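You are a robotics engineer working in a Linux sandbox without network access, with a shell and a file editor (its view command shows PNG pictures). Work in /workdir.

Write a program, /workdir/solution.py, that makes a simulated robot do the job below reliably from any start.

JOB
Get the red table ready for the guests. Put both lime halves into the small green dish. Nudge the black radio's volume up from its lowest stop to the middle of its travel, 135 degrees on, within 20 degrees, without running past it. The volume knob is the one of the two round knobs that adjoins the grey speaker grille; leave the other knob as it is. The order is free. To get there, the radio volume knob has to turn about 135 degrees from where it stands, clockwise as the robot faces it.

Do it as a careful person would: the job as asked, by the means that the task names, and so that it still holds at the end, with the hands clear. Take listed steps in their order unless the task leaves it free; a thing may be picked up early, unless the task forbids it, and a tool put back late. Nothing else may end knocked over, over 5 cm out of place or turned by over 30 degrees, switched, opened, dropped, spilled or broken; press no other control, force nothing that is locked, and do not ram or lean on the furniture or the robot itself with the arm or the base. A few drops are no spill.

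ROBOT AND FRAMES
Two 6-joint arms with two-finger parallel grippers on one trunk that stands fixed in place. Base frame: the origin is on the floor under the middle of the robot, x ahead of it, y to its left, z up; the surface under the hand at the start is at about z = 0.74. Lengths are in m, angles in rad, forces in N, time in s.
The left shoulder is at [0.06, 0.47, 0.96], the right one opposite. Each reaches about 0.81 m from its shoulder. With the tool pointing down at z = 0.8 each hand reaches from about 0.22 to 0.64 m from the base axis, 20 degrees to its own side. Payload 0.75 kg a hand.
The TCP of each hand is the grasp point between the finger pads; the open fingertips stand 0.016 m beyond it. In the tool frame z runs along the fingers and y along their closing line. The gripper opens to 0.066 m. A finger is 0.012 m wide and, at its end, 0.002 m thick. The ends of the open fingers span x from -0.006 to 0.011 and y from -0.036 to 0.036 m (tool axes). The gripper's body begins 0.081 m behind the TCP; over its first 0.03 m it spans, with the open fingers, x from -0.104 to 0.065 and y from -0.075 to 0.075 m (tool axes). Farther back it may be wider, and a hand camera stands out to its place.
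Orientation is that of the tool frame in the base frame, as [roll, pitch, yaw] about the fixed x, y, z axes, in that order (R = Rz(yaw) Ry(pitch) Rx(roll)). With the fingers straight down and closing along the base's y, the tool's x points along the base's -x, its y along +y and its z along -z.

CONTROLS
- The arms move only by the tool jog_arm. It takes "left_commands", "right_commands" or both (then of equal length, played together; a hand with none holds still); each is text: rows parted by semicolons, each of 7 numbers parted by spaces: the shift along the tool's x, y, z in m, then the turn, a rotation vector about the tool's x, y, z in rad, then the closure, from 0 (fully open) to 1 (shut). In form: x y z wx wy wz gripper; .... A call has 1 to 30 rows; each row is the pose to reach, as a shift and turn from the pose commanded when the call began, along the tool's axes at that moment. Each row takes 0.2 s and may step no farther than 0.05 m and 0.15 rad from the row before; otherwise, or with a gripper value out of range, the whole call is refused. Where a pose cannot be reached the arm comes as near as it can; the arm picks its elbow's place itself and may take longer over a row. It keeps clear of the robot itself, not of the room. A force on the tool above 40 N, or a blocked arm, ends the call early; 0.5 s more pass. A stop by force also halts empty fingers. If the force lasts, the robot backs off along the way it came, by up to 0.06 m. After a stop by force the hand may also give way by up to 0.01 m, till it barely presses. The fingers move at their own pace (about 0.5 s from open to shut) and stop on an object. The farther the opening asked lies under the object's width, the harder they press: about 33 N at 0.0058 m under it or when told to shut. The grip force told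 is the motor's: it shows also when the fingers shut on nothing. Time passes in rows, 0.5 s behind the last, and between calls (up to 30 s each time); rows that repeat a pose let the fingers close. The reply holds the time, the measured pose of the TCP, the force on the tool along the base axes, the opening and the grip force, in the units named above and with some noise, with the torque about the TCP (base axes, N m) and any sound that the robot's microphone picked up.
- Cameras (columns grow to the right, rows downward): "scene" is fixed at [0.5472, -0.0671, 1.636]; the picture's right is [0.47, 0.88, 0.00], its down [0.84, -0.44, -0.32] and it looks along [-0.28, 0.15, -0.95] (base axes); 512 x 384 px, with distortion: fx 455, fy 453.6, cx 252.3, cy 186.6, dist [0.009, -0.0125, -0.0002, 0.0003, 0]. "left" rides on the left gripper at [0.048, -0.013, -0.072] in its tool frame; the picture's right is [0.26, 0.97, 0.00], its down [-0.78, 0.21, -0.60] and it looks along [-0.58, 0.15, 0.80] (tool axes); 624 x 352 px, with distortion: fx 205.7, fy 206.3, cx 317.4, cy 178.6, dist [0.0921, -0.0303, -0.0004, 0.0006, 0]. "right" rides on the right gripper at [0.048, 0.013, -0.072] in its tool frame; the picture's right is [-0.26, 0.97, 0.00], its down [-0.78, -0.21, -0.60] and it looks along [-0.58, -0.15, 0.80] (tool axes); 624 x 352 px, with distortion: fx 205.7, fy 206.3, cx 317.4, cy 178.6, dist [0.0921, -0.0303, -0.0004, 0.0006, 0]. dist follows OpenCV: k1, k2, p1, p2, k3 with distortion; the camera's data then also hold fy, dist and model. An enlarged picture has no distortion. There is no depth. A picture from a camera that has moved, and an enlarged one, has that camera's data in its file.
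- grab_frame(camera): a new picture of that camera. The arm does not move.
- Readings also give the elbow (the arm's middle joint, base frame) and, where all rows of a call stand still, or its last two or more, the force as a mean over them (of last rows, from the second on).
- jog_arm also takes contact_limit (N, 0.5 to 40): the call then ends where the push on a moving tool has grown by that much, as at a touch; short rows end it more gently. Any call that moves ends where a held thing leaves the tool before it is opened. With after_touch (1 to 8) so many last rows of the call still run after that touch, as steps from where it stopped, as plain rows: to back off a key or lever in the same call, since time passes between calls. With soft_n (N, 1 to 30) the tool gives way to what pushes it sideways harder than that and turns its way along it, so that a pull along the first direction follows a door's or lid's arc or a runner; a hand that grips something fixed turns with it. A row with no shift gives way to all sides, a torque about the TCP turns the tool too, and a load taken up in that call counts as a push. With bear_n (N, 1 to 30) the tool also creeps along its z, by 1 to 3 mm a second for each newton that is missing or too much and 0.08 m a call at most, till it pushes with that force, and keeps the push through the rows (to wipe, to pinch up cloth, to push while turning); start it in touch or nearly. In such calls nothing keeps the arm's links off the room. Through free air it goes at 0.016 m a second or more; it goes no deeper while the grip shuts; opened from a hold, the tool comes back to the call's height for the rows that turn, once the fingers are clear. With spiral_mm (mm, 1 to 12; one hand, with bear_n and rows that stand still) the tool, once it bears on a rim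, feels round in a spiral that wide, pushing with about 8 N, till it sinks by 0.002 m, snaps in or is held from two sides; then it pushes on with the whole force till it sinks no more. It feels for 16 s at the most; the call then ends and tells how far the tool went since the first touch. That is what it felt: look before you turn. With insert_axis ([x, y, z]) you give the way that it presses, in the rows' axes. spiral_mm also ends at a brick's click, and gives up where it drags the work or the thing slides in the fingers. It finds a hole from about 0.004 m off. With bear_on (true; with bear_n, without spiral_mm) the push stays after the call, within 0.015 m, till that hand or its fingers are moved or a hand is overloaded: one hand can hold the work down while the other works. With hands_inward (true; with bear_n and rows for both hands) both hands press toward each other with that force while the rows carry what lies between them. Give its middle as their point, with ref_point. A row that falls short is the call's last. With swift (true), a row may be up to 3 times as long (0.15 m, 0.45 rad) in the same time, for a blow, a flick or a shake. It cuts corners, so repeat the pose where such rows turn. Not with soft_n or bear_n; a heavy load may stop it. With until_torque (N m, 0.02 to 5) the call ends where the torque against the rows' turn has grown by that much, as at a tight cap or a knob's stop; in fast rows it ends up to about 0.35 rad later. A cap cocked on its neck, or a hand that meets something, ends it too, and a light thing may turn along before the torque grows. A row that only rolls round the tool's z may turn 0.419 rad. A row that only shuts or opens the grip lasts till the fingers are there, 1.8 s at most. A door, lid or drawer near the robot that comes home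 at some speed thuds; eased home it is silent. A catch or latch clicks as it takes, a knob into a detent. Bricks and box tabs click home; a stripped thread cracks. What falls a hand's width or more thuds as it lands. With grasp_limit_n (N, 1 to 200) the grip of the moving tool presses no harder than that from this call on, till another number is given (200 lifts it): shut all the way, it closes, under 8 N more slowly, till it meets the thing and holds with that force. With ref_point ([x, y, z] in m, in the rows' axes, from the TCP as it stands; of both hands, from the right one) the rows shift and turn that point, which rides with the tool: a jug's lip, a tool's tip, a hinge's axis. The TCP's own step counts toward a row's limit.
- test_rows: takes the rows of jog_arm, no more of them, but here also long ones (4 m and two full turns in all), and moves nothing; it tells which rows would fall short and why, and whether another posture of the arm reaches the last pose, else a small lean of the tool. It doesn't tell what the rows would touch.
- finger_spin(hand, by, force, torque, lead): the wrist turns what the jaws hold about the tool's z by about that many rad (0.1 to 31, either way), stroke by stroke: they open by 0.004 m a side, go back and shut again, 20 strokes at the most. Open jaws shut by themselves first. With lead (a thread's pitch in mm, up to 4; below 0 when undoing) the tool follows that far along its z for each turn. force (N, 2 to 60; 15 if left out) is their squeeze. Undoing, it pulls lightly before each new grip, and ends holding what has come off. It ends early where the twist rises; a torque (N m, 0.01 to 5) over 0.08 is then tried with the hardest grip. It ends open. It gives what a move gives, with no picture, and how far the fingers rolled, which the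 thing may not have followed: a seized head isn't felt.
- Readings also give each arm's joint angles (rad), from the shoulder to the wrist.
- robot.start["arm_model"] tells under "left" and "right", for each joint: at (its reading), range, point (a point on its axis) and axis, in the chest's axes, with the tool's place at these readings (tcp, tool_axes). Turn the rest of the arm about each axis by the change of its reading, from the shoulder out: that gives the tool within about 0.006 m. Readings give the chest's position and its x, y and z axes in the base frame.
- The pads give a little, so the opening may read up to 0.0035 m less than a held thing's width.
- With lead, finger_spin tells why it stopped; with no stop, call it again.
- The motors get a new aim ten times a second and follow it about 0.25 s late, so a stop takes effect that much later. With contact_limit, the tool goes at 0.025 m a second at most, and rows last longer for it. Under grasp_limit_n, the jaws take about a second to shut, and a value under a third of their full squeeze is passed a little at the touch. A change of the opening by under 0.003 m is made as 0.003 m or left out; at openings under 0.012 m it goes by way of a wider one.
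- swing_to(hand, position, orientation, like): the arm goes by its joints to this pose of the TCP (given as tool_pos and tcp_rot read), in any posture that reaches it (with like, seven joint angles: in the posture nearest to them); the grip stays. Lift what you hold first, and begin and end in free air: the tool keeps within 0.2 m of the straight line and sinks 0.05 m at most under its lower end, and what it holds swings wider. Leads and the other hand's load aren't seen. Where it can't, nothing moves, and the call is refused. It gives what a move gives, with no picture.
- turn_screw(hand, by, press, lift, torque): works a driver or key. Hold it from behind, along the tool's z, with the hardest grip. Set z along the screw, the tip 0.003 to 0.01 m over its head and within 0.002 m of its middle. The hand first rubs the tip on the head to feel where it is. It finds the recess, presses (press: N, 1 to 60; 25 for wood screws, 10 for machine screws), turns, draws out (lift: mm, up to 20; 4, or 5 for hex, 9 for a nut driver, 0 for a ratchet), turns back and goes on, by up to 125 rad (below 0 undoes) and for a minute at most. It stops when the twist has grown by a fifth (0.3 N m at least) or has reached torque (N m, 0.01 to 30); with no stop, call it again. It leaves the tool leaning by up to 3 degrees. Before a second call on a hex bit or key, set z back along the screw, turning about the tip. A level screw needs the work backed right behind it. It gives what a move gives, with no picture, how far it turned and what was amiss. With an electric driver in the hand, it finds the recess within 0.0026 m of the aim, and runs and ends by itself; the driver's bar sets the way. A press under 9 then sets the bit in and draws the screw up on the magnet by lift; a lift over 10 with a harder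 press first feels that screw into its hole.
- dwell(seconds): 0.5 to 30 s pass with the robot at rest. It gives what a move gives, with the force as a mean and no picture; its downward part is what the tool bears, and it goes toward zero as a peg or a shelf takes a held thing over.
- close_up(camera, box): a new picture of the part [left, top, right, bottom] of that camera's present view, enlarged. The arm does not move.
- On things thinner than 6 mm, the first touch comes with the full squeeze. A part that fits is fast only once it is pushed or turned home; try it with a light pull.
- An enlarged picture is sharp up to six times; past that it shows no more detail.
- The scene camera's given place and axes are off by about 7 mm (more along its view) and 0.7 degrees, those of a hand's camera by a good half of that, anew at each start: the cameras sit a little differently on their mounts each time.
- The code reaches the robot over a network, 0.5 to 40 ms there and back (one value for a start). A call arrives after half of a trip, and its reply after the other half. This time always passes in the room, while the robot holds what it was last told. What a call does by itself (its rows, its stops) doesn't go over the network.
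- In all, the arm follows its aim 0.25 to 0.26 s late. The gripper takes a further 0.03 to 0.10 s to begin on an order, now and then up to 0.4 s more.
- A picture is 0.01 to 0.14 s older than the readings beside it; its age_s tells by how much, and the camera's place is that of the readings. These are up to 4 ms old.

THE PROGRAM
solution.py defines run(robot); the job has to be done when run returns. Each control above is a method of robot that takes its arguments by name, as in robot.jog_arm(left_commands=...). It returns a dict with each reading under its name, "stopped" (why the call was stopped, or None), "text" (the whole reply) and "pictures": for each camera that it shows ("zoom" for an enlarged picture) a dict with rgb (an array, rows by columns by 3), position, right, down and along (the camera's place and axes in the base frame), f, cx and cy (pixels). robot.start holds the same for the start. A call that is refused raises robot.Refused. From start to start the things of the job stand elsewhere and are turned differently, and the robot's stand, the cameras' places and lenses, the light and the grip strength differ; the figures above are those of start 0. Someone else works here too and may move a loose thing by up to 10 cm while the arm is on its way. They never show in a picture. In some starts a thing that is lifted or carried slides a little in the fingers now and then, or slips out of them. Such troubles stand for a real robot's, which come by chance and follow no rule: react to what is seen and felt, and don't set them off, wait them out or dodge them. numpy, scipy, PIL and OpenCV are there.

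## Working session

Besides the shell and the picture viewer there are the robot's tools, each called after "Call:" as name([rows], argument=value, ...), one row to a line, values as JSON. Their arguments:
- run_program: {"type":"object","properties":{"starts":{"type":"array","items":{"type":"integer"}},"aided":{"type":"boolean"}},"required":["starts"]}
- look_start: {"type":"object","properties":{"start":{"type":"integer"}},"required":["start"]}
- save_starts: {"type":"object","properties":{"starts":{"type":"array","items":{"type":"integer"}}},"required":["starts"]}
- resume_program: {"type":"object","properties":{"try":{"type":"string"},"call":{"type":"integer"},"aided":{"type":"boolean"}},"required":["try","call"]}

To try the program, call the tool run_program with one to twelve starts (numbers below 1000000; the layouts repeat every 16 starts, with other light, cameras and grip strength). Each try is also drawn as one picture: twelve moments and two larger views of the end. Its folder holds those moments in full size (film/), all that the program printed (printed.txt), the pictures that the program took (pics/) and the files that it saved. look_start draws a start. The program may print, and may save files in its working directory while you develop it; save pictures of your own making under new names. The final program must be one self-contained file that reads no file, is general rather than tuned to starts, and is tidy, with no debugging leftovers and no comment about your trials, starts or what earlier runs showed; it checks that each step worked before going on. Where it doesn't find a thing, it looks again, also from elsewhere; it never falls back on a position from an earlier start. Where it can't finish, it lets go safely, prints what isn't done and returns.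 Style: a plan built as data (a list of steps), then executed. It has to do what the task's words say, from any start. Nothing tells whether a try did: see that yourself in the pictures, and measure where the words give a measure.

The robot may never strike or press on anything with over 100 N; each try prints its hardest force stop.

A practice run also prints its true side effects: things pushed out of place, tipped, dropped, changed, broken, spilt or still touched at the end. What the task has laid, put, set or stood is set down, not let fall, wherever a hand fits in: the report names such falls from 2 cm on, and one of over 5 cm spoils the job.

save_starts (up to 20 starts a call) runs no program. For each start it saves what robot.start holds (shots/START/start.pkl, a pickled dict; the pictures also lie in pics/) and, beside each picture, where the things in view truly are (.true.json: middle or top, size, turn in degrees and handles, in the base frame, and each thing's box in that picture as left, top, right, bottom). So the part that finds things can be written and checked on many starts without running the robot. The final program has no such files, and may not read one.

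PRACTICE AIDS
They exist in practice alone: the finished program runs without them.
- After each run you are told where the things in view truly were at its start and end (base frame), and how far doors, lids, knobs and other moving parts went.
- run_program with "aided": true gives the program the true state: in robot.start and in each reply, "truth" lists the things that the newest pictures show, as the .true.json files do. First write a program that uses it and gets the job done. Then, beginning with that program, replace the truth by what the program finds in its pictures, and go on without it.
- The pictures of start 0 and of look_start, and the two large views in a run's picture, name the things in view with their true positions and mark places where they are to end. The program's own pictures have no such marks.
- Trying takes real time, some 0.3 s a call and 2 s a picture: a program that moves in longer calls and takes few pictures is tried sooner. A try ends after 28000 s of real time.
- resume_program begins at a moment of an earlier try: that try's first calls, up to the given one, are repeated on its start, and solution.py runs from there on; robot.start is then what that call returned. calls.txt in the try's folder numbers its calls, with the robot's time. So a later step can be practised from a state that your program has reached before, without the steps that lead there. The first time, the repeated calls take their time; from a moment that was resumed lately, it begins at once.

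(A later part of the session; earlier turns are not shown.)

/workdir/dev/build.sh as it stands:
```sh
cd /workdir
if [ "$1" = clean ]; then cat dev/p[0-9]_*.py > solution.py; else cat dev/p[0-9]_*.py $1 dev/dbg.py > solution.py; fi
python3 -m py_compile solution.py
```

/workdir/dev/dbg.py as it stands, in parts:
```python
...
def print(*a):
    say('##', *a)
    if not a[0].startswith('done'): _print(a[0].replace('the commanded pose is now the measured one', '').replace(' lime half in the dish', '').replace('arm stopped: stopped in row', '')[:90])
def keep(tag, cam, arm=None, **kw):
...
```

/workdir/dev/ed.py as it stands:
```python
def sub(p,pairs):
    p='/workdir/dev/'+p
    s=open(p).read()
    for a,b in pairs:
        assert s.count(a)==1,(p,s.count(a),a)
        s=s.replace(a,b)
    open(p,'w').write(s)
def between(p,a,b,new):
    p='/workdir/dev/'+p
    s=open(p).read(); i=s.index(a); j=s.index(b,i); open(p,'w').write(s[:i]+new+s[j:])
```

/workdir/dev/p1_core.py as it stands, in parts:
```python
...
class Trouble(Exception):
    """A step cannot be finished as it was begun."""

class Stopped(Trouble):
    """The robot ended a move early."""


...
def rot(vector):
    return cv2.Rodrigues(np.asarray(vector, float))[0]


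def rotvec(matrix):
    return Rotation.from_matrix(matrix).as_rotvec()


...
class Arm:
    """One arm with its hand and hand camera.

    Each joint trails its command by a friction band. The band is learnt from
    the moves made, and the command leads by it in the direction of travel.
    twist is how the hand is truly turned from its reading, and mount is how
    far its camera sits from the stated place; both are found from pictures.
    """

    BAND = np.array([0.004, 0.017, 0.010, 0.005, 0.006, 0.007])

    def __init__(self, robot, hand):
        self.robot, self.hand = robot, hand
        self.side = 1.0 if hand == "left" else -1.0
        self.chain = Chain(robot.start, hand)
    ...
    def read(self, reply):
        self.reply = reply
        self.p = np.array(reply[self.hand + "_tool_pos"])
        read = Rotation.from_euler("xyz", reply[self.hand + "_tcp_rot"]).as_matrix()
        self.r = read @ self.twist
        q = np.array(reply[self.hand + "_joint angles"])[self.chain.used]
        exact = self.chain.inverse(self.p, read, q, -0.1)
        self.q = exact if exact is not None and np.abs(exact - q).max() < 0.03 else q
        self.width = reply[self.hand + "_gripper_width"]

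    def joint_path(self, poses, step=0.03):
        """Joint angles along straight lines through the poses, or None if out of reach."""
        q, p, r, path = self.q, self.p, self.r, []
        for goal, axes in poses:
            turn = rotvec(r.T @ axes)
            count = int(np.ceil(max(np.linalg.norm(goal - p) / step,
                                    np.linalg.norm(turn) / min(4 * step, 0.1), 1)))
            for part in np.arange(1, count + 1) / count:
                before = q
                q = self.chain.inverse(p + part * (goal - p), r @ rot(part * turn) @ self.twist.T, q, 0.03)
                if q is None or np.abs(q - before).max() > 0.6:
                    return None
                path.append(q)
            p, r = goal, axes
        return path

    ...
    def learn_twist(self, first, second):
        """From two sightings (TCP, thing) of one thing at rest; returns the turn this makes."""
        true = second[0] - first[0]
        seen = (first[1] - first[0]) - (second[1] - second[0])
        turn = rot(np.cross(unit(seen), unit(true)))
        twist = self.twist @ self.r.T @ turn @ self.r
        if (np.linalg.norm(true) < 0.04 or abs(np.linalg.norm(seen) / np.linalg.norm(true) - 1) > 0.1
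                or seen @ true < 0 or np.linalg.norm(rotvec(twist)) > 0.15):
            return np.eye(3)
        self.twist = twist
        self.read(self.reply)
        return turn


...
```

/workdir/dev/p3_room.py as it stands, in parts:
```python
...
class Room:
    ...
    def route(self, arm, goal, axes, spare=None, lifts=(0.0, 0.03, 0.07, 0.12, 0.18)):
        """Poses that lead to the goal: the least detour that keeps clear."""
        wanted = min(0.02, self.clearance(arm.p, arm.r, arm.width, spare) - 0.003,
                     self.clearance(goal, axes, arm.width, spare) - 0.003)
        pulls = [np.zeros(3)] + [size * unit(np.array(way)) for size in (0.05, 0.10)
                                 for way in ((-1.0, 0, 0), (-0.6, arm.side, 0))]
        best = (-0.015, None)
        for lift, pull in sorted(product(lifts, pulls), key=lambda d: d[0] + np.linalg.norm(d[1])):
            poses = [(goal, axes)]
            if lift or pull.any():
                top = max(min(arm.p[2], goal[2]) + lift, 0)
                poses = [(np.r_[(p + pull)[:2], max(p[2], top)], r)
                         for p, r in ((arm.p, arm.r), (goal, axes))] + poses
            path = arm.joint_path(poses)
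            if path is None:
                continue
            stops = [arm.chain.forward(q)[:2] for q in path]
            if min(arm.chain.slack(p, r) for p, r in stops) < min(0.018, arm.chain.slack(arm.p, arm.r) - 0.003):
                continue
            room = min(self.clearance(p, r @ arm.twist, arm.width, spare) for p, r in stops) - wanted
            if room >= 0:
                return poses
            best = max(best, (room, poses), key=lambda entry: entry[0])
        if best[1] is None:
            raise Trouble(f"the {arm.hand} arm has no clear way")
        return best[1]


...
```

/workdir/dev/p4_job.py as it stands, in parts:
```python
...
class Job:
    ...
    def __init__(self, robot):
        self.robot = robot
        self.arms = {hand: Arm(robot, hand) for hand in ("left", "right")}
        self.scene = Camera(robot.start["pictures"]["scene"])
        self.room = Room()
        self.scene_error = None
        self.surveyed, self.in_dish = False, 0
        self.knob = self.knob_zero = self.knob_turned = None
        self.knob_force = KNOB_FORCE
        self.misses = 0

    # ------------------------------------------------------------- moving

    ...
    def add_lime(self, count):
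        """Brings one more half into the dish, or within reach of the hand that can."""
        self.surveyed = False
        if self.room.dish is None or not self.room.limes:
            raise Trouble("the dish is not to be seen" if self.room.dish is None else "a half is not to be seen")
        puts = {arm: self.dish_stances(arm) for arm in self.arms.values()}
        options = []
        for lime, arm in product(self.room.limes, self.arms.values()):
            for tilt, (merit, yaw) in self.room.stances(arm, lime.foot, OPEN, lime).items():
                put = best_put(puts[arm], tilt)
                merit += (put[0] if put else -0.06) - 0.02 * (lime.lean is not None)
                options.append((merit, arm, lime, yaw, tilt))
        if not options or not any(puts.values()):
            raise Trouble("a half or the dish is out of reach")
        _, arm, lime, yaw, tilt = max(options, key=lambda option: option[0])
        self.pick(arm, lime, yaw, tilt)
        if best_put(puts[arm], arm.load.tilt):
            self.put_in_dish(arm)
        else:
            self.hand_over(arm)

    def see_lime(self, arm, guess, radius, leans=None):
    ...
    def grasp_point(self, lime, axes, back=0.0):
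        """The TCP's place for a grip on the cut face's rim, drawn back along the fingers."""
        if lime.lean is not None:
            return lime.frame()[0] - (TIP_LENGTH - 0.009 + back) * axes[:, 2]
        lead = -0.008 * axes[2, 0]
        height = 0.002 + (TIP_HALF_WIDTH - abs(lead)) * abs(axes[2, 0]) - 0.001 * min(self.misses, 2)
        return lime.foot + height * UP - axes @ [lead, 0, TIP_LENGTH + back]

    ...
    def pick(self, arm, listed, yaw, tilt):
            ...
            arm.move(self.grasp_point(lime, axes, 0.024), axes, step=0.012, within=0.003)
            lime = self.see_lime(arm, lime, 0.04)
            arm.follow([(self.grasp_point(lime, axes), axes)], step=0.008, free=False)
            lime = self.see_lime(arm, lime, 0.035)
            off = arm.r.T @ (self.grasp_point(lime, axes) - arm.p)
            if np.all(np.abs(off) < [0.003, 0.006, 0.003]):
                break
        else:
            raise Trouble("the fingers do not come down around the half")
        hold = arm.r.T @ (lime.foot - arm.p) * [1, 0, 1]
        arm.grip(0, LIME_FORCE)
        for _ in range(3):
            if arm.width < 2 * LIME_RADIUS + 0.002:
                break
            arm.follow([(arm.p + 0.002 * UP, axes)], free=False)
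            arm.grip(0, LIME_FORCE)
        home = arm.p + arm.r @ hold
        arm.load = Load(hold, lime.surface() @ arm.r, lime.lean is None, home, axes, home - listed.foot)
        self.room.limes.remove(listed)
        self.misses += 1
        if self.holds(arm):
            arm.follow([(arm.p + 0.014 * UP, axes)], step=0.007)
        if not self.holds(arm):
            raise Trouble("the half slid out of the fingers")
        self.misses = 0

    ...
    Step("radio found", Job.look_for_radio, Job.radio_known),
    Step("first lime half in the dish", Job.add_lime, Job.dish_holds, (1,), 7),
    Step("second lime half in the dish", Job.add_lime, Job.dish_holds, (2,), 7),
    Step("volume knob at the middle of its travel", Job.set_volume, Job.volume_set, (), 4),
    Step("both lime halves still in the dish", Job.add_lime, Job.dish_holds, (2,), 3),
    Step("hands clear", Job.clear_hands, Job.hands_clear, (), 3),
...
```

```bash
cd /workdir; cut -c1-190 runs/010_start10/log.txt | sed -n '20,$p' | grep -vE "find_dish|limes_in|1.03|the commanded pose is now the measured one$" | sed -e 's/stopped in row//; s/; the commanded.*//' | awk '/> pick/{p=1} /> survey/{p=0} p' | head -150; grep -B0 -E "left the tool" runs/010_start10/log.txt | grep mv | cut -c1-120
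```

```text
> pick left [0.346 0.0285 0.74 ] 100 -24
 mv l 35.7 1 [0.337 0.082 0.873] e [-1.3 1.9 0.3] F [-9.8, 12.8, 2.7] w 0.066 
 mv l 36.4 1 [0.338 0.074 0.855] e [-0.1 0.  0.1] F [-8.7, 11.0, 2.8] w 0.066 
 find_limes #9 [(([0.3504, 0.0427, 0.7402]), '', 1.18)]
 mv l 42.0 1 [0.347 0.064 0.8 ] e [-1.4 -1.2 0.2] F [-9.7, 10.7, 4.1] w 0.066 
 find_limes #10 [(([0.3556, 0.0443, 0.7405]), '', 1.18)]
 twist [ 1.6 -5.2 1.3] [ 5.4 -0.7 1. ]
 mv l 43.1 1 [0.359 0.059 0.782] e [-1.6 -1. -0.9] F [-11.4, 11.0, 4.3] w 0.066 
 find_limes #11 [(([0.3605, 0.0431, 0.7431]), '', 1.16)]
 mv l 44.4 1 [0.36 0.047 0.762] e [ 0.3 -1.3 -0. ] F [-11.1, 11.8, 7.1] w 0.066 
 find_limes #12 [(([0.3601, 0.0431, 0.7435]), '', 1.01)]
 grip l 47.0 (0, 6) 0.0384 5.6 
 mv l 48.1 1 [0.361 0.043 0.776] e [-2.  1.7 -7.7] F [0.1, -0.6, -9.8] w 0.0384 
 grip l 50.8 (0, 6) 0.0048 0.1 
 grip l 51.9 (0.066,) 0.0656 0.0 
> pick left [0.3463 0.0314 0.74 ] 110 -24
 mv l 65.1 1 [0.328 0.082 0.873] e [-0.6 2.3 -0.6] F [-9.0, 12.1, 2.4] w 0.0656 
 mv l 65.8 1 [0.33 0.075 0.855] e [-0.1 -1.4 0.3] F [-8.8, 11.1, 2.7] w 0.0656 
 find_limes #16 [(([0.3604, 0.0505, 0.7411]), '', 1.2), (([0.3716, 0.0544, 0.7883]), ([52., 41.]), 0.5)]
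 mv l 69.9 1 [0.353 0.071 0.801] e [-4.2 -4.6 -0.7] F [-10.0, 10.6, 4.7] w 0.0656 
 find_limes #17 [(([0.3616, 0.0483, 0.7416]), '', 1.18)]
 twist [-2.2 -1.2 -0.6] [5.6 1.7 1.9]
 mv l 71.0 1 [0.358 0.058 0.784] e [-0.6 1.1 -0.2] F [-10.9, 13.0, 3.3] w 0.0656 
 find_limes #18 [(([0.3607, 0.0463, 0.7421]), '', 1.18)]
 mv l 72.5 1 [0.36 0.05 0.761] e [0.5 0.7 0.1] F [-9.5, 12.3, 6.8] w 0.0656 
 find_limes #19 [(([0.3597, 0.0476, 0.741 ]), '', 1.05)]
 grip l 75.1 (0, 6) 0.0376 6.1 
 mv l 76.2 1 [0.36 0.048 0.776] e [ -1.6  3.3 -10. ] F [-2.8, 2.5, -9.8] w 0.0376 
 grip l 79.3 (0, 6) 0.0 25.8 
 grip l 80.4 (0.066,) 0.066 0.1 
> pick left [0.3473 0.0373 0.74 ] 110 -24
 mv l 94.1 1 [0.329 0.088 0.873] e [ 0. -0.1 -0.4] F [-8.8, 11.5, 1.1] w 0.066 
 mv l 94.8 1 [0.331 0.081 0.855] e [-0.4 -1.4 0.5] F [-9.6, 11.2, 3.2] w 0.066 
 find_limes #23 [(([0.3627, 0.0514, 0.743 ]), '', 1.2)]
 mv l 98.5 1 [0.355 0.072 0.803] e [-3.4 -2.6 0.6] F [-9.2, 11.3, 5.0] w 0.066 
 find_limes #24 [(([0.3624, 0.0519, 0.7421]), '', 1.2)]
 twist [0.7 0.6 0.1] [5.3 0.9 1.5]
 mv l 99.8 1 [0.357 0.065 0.783] e [ 0.7 -1.2 0.6] F [-5.6, 5.6, 7.1] w 0.066 
 find_limes #25 [(([0.3617, 0.0532, 0.7418]), '', 1.16)]
 mv l 101.0 1 [0.36 0.057 0.761] e [-1.8 0.1 -0.3] F [-9.1, 10.4, 6.3] w 0.066 
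 find_limes #26 [(([0.3606, 0.0538, 0.7414]), '', 0.97)]
 grip l 103.5 (0, 6) 0.0388 6.4 
 mv l 104.6 1 [0.36 0.055 0.774] e [ -3.2  4.7 -12. ] F [2.1, -3.0, -10.0] w 0.0388 
 mv l 105.7 1 [0.357 0.059 0.852] e [-0.7 1.4 -1.3] F [-1.2, 1.8, -9.6] w 0.0388 
 mv l 110.3 1 [0.33 0.12 0.86] e [-0.2 -0.2 -0.6] F [-14.1, 15.5, -1.1] w 0.0388 
 mv l 114.2 1 [0.33 0.12 0.86] e [ 0.6 -1.8 1. ] F [0.4, -1.7, 4.2] w 0.0388 
 mv l 115.2 1 [0.33 0.12 0.825] e [ 0.5 -1.4 1.8] F [-3.4, 13.0, 9.1] w 0.0388 
 grip l 116.1 (0.066,) 0.0656 0.0 
 mv l 121.9 1 [0.3 0.12 0.93] e [-1.6 -0.9 -1.9] F [-9.2, 12.8, -3.4] w 0.0656 
## done: flip
> pick left [ 0.2971 -0.104  0.74 ] -90 16
 mv l 134.2 1 [ 0.297 -0.067 0.879] e [-1.3 2.7 -1.7] F [-9.6, 22.0, -1.5] w 0.0656 
 mv l 135.1 1 [ 0.297 -0.073 0.86 ] e [-0.2 -1.6 -0.5] F [-9.7, 21.6, 1.5] w 0.0656 
 find_limes #30 [(([ 0.2877, -0.0876, 0.741 ]), '', 1.16)]
 mv l 137.0 1 [ 0.288 -0.073 0.803] e [ 0.8 -1.2 2.3] F [2.0, -4.5, 5.5] w 0.0656 
 find_limes #31 [(([ 0.2985, -0.0879, 0.7395]), '', 1.14)]
 twist [ -0.3 -11.2  0. ] [-5.5 0.2 4.7]
 mv l 138.6 1 [ 0.311 -0.079 0.785] e [-3. -1.3 -0. ] F [-13.8, 24.5, 2.4] w 0.0656 
 mv l 139.4 1 [ 0.311 -0.079 0.785] e [-1.6 -0.7 -1.7] F [-1.7, 1.8, 0.8] w 0.0656 
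 find_limes #32 [(([ 0.3079, -0.0904, 0.7478]), '', 1.2)]
 mv l 140.6 1 [ 0.308 -0.088 0.767] e [ 1.8 0.2 -0.3] F [-13.4, 25.8, 4.5] w 0.0656 
 find_limes #33 [(([ 0.3079, -0.0904, 0.7473]), '', 1.2)]
 grip l 143.4 (0, 6) 0.0368 4.0 
 mv l 144.6 1 [ 0.31 -0.089 0.78 ] e [ -2.1  2.6 -11. ] F [-5.2, 10.0, -6.4] w 0.0368 
> put_in_dish left
 carry yaw -20.0 tilt 16.0
 grip l 147.6 (0, 6) 0.0076 0.0 
 mv l 148.9 1 [ 0.309 -0.071 0.873] e [-0.6 2.7 -9.9] F [15.1, -27.1, -2.6] w 0.0 
 mv l 149.6 1 [ 0.309 -0.071 0.873] e [-0.1 2.8 -4.2] F [-0.7, 1.0, -9.4] w 0.0 
 grip l 150.7 (0.066,) 0.066 0.0 
> pick left [ 0.3008 -0.1032 0.74 ] -80 16
 mv l 163.8 1 [ 0.294 -0.067 0.879] e [-1.6 -2.2 4.9] F [-10.4, 22.6, -0.2] w 0.066 
 mv l 164.6 1 [ 0.295 -0.072 0.86 ] e [ 2.1 -2.3 1.1] F [-10.4, 20.2, 1.6] w 0.066 
 find_limes #37 [(([ 0.313 , -0.0885, 0.7456]), '', 1.2)]
 mv l 166.5 1 [ 0.31 -0.074 0.808] e [-8.6 -6.1 3.2] F [-11.6, 21.5, 3.9] w 0.066 
 mv l 167.3 1 [ 0.31 -0.074 0.808] e [-0.8 -2.8 0.9] F [2.2, -5.2, 5.7] w 0.066 
 find_limes #38 [(([ 0.3128, -0.0885, 0.7464]), '', 1.2)]
 twist [-0. 0. -0.] [-5.4 0.2 4.7]
 mv l 168.3 1 [ 0.311 -0.08  0.788] e [ 3.7 1.8 -0.3] F [-10.4, 22.0, 5.0] w 0.066 
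 mv l 169.0 1 [ 0.311 -0.08  0.788] e [-0.5 -0.5 -0.7] F [-6.7, 12.7, 5.1] w 0.066 
 find_limes #39 [(([ 0.3124, -0.0883, 0.7466]), '', 1.2)]
 mv l 170.3 1 [ 0.312 -0.086 0.766] e [ 0.2 -0.6 0. ] F [-11.4, 22.7, 5.1] w 0.066 
 find_limes #40 [(([ 0.3122, -0.0886, 0.7465]), '', 1.2)]
 grip l 173.1 (0, 6) 0.0368 4.8 
 mv l 174.7 1 [ 0.313 -0.089 0.78 ] e [ 1.5 3.5 -8.4] F [5.0, -9.8, -0.2] w 0.032 
> put_in_dish left
 carry yaw -20.0 tilt 16.0
 mv l 176.3 1 [ 0.314 -0.086 0.82 ] e [ 1.9  3.7 -16. ] F [-1.2, 1.8, -9.8] w 0.032 
 mv l 177.3 1 [ 0.314 -0.086 0.82 ] e [-1.1 1.1 -2.5] F [15.6, -28.5, -6.2] w 0.032 
 grip l 181.5 (0, 6) 0.0 15.0 
 mv l 182.9 1 [0.427 0.085 0.878] e [-1.6 1.4 -7. ] F [14.9, -14.4, -4.2] w 0.0 
 grip l 184.0 (0.066,) 0.066 0.1 
> pick left [0.3991 0.013 0.74 ] 10 16
 mv l 199.3 1 [0.363 0.007 0.879] e [-1.3 2.4 -0.5] F [-9.5, 20.0, -0.9] w 0.066 
 mv l 200.1 1 [0.368 0.008 0.86 ] e [-3.4 -0.9 -3.7] F [1.3, -5.1, 6.4] w 0.066 
 find_limes #44 [(([0.3985, 0.0469, 0.7356]), '', 1.07), (([0.3709, 0.0246, 0.7577]), ([ 2., -88.]), 0.71)]
 mv l 206.3 1 [0.384 0.044 0.798] e [-0.9 -0.1 0.2] F [1.9, -5.2, 5.2] w 0.066 
 twist [0. 0. 0.] [-5.4 0.2 4.7]
 mv l 207.6 1 [0.398 0.04 0.777] e [ 3. -1.6 2.6] F [-12.1, 15.5, 4.6] w 0.066 
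 mv l 208.3 1 [0.398 0.04 0.777] e [ 0.1 1.7 -1.8] F [2.5, -1.9, 4.4] w 0.066 
 find_limes #46 [(([0.4089, 0.0392, 0.7365]), '', 0.99)]
 mv l 209.7 1 [0.407 0.039 0.756] e [-0.1 -3.5 4.9] F [-13.9, 17.5, 11.5] w 0.066 
 find_limes #47 [(([0.4107, 0.0373, 0.7379]), '', 1.05)]
 mv l 211.0 1 [0.402 0.036 0.78 ] e [ -2.9  6.3 -14.8] F [6.2, -9.4, -9.8] w 0.066 
 mv l 211.9 1 [0.402 0.036 0.78 ] e [ 0.5 0.7 -2. ] F [-1.4, 3.1, -9.6] w 0.066 
 mv l 213.3 1 [0.406 0.039 0.756] e [-0.7 -1.8 3.8] F [0.9, -3.5, 13.8] w 0.066 
 find_limes #49 [(([0.4109, 0.0374, 0.7377]), '', 1.01)]
 mv l 214.6 1 [0.402 0.036 0.78 ] e [-0.3 2.4 -1.4] F [6.0, -7.2, -9.3] w 0.066 
 find_limes #50 [(([0.408 , 0.0389, 0.7376]), '', 1.07)]
 mv l 215.9 1 [0.406 0.038 0.757] e [-1.2 -1.4 3.6] F [-12.6, 14.9, 13.2] w 0.066 
## first lime half in the dish: the fingers do not come down around the half
 mv l 217.5 1 [0.388 0.034 0.818] e [0.6 1.1 0.3] F [12.0, -16.9, -6.0] w 0.066 
> pick left [0.3991 0.013 0.74 ] 10 16
 mv l 232.0 1 [0.363 0.007 0.879] e [-1. -0.4 -0.5] F [-10.0, 21.3, -1.0] w 0.066 
 mv l 232.7 1 [0.368 0.008 0.86 ] e [-3.1 -2.5 -1. ] F [1.8, -4.4, 5.9] w 0.066 
 find_limes #55 [(([0.398 , 0.0472, 0.7359]), '', 1.1)]
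 mv l 238.6 1 [0.384 0.045 0.798] e [-0.2 -0.2 0.9] F [1.4, -4.2, 5.5] w 0.066 
 find_limes #56 [(([0.4068, 0.042 , 0.7345]), '', 1.05)]
 twist [0. 0. 0.] [-5.4 0.2 4.7]
 mv l 240.0 1 [0.398 0.04 0.777] e [1.6 0.3 1.1] F [-10.7, 14.7, 5.3] w 0.066 
 find_limes #57 [(([0.4085, 0.0393, 0.7369]), '', 0.99)]
 mv l 241.4 1 [0.406 0.039 0.756] e [ 1.2 -0.2 4.1] F [-15.5, 18.5, 11.3] w 0.066 
 find_limes #58 [(([0.4105, 0.0375, 0.7375]), '', 1.01)]
 mv l 242.5 1 [0.402 0.036 0.78 ] e [ 3.2  3. -10.6] F [8.7, -14.1, -9.3] w 0.066 
 mv l 243.3 1 [0.402 0.036 0.78 ] e [ 0.7 1.4 -2.5] F [12.8, -17.8, -8.9] w 0.066 
 find_limes #59 [(([0.4081, 0.0388, 0.7377]), '', 1.1)]
 mv l 244.7 1 [0.406 0.038 0.757] e [-1.7 0.8 3.2] F [-5.6, 4.4, 11.8] w 0.066 
 mv l 245.8 1 [0.402 0.036 0.779] e [1.2 1.3 0.5] F [-1.3, 3.3, -9.5] w 0.066 
 find_limes #61 [(([0.4077, 0.0391, 0.7377]), '', 1.05)]
 mv l 247.1 1 [0.405 0.039 0.757] e [-0.7 0.  3.1] F [-8.2, 9.3, 12.5] w 0.066 
 find_limes #62 [(([0.4106, 0.0371, 0.7373]), '', 1.01)]
## first lime half in the dish: the fingers do not come down around the half
 mv l 248.7 1 [0.389 0.036 0.818] e [-0.1 0.8 -1.7] F [11.7, -16.4, -7.9] w 0.066 
> pick left [0.3991 0.013 0.74 ] 10 16
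 mv l 263.8 1 [0.363 0.007 0.879] e [-0.5 0.1 1.2] F [-9.2, 19.2, -1.0] w 0.066 
 mv l 264.6 1 [0.368 0.008 0.86 ] e [-3.5 -1.1 -2.7] F [1.7, -4.1, 6.3] w 0.066 
 find_limes #66 [(([0.3985, 0.047 , 0.7357]), '', 1.07)]
 mv l 270.2 1 [0.384 0.044 0.798] e [ 0.2 -0.4 0.5] F [2.0, -4.5, 5.9] w 0.066 
 twist [-3.8 -4.9 -4.4] [ 0.3 -3.6 7.8]
 mv l 271.6 1 [0.403 0.034 0.779] e [ 3.4 -0.9 2.7] F [-13.6, 20.1, 2.8] w 0.066 
 mv l 272.3 1 [0.403 0.034 0.779] e [-0.1 1.9 -2.4] F [1.8, -3.8, 3.2] w 0.066 
 mv l 273.1 1 [0.403 0.034 0.779] e [-0.4 1.3 -3.2] F [2.1, -3.2, -0.5] w 0.066 
 mv l 273.8 1 [0.403 0.034 0.779] e [-1.2 0.7 -3.1] F [1.3, -2.9, -2.8] w 0.066 
 find_limes #68 [(([0.407 , 0.0329, 0.7399]), '', 1.16)]
 mv l 275.2 1 [0.405 0.032 0.759] e [ 2.1 -4.2 2.6] F [-7.0, 9.3, 5.9] w 0.066 
 find_limes #69 [(([0.4083, 0.0331, 0.7402]), '', 1.05)]
 grip l 278.1 (0, 6) 0.036 9.5 
 mv l 279.2 1 [0.409 0.028 0.774] e [-0.8 0.5 -4.9] F [-4.2, 5.9, -6.6] w 0.0344 
> put_in_dish left
 carry yaw -20.0 tilt 16.0
 mv l 50.1 1 [0.359 0.045 0.858] e [ 1. -1.  0.3] F [-0.2, 1.1, 0.8] w 0.0192 stopped in row 3 (left hand): the held thi
 mv l 78.6 1 [0.359 0.051 0.856] e [0. 1.5 1.1] F [-0.2, -0.1, 0.1] w 0.0128 stopped in row 3 (left hand): the held thin
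 mv l 146.8 1 [ 0.308 -0.087 0.82 ] e [ 1.1 0.4 -5.3] F [7.1, -14.0, 1.9] w 0.0192 stopped in row 4 (left hand): the hel
 mv l 180.8 1 [0.485 0.132 0.82 ] e [-44.5 -55.9  0.3] F [-3.2, 1.2, -0.9] w 0.0 stopped in row 9 (left hand): the held 
 mv l 287.4 1 [0.507 0.124 0.767] e [-0.3 -0.9 8.1] F [0.8, -0.7, 1.4] w 0.0228 stopped in row 5 (left hand): the held t
```

```bash
cd /workdir; python3 - <<'E'
exec(open('dev/ed.py').read())
sub('p1_core.py',[("self.r = read @ self.twist","self.r = self.twist @ read"),
("r @ rot(part * turn) @ self.twist.T, q, 0.03)","self.twist.T @ r @ rot(part * turn), q, 0.03)"),
("twist = self.twist @ self.r.T @ turn @ self.r","twist = turn @ self.twist"),
("np.linalg.norm(rotvec(twist)) > 0.15","np.linalg.norm(rotvec(twist)) > 0.2"),
("twist is how the hand is truly turned from its reading, and mount is how\n    far its camera sits from the stated place; both are found from pictures.","twist is how the hand is truly turned from its reading, about base axes, and\n    mount is how far its camera sits from the stated place; pictures give both.")])
sub('p3_room.py',[("r @ arm.twist","arm.twist @ r")])
sub('p4_job.py',[("        self.misses = 0\n\n    # ---","        self.missed = []\n\n    # ---"),
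("min(self.misses, 2)","min(len(self.missed) // 2, 2)"),
("        self.misses += 1\n",""),
("        self.misses = 0\n","        self.missed.clear()\n"),
("merit += (put[0] if put else -0.06) - 0.02 * (lime.lean is not None)\n","merit += put[0] if put else -0.06\n                merit -= 0.02 * (lime.lean is not None) + 0.01 * self.missed.count(tilt)\n"),
("        self.pick(arm, lime, yaw, tilt)\n        if best_put","        try:\n            self.pick(arm, lime, yaw, tilt)\n        except Missed:\n            self.missed.append(tilt)\n            raise\n        if best_put"),
('''                break
        else:
            raise Trouble("the fingers do not come down around the half")
''','''                break
        if np.any(np.abs(off) > [0.005, 0.008, 0.005]):
            raise Missed("the fingers do not come down around the half")
'''),
('raise Trouble("the half slid out of the fingers")','raise Missed("the half slid out of the fingers")'),
("(1,), 7)","(1,), 10)"),("(2,), 7)","(2,), 10)"),("(2,), 3)","(2,), 4)")])
sub('p1_core.py',[('class Stopped(Trouble):','class Missed(Trouble):\n    """A grasp did not take."""\n\n\nclass Stopped(Trouble):')])
E
sh dev/build.sh; cat > dev/brief.sh <<'E'
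# brief view of logs
for d in "$@"; do echo "== $d"; grep -E "> pick|twist|grip . .*\(0, [0-9]|carry|resting|pointer|## [^d]|left the tool|hand_over|stopped" $d/log.txt | sed -e 's/ *pointer_angle #[0-9]*/ a/; s/ grip \(.\) [0-9.]* (0, \([0-9.]\{1,4\}\)[0-9]*)/ g\2/; s/ twist \[[^]]*\]/ tw/; s/ mv . \([0-9.]*\) .* w \([0-9.]*\) stopped in row \([0-9]*\).*held thing.*/ SLIP t\1 r\3/; s/resting_place #[0-9]*/rp/; s/carry yaw/c/; s/\.0 tilt//' | cut -c1-70 | tr '\n' ';' | sed 's/> pick/\n>/g; s/  */ /g'; echo; done
E
```

```text
(no output)
```

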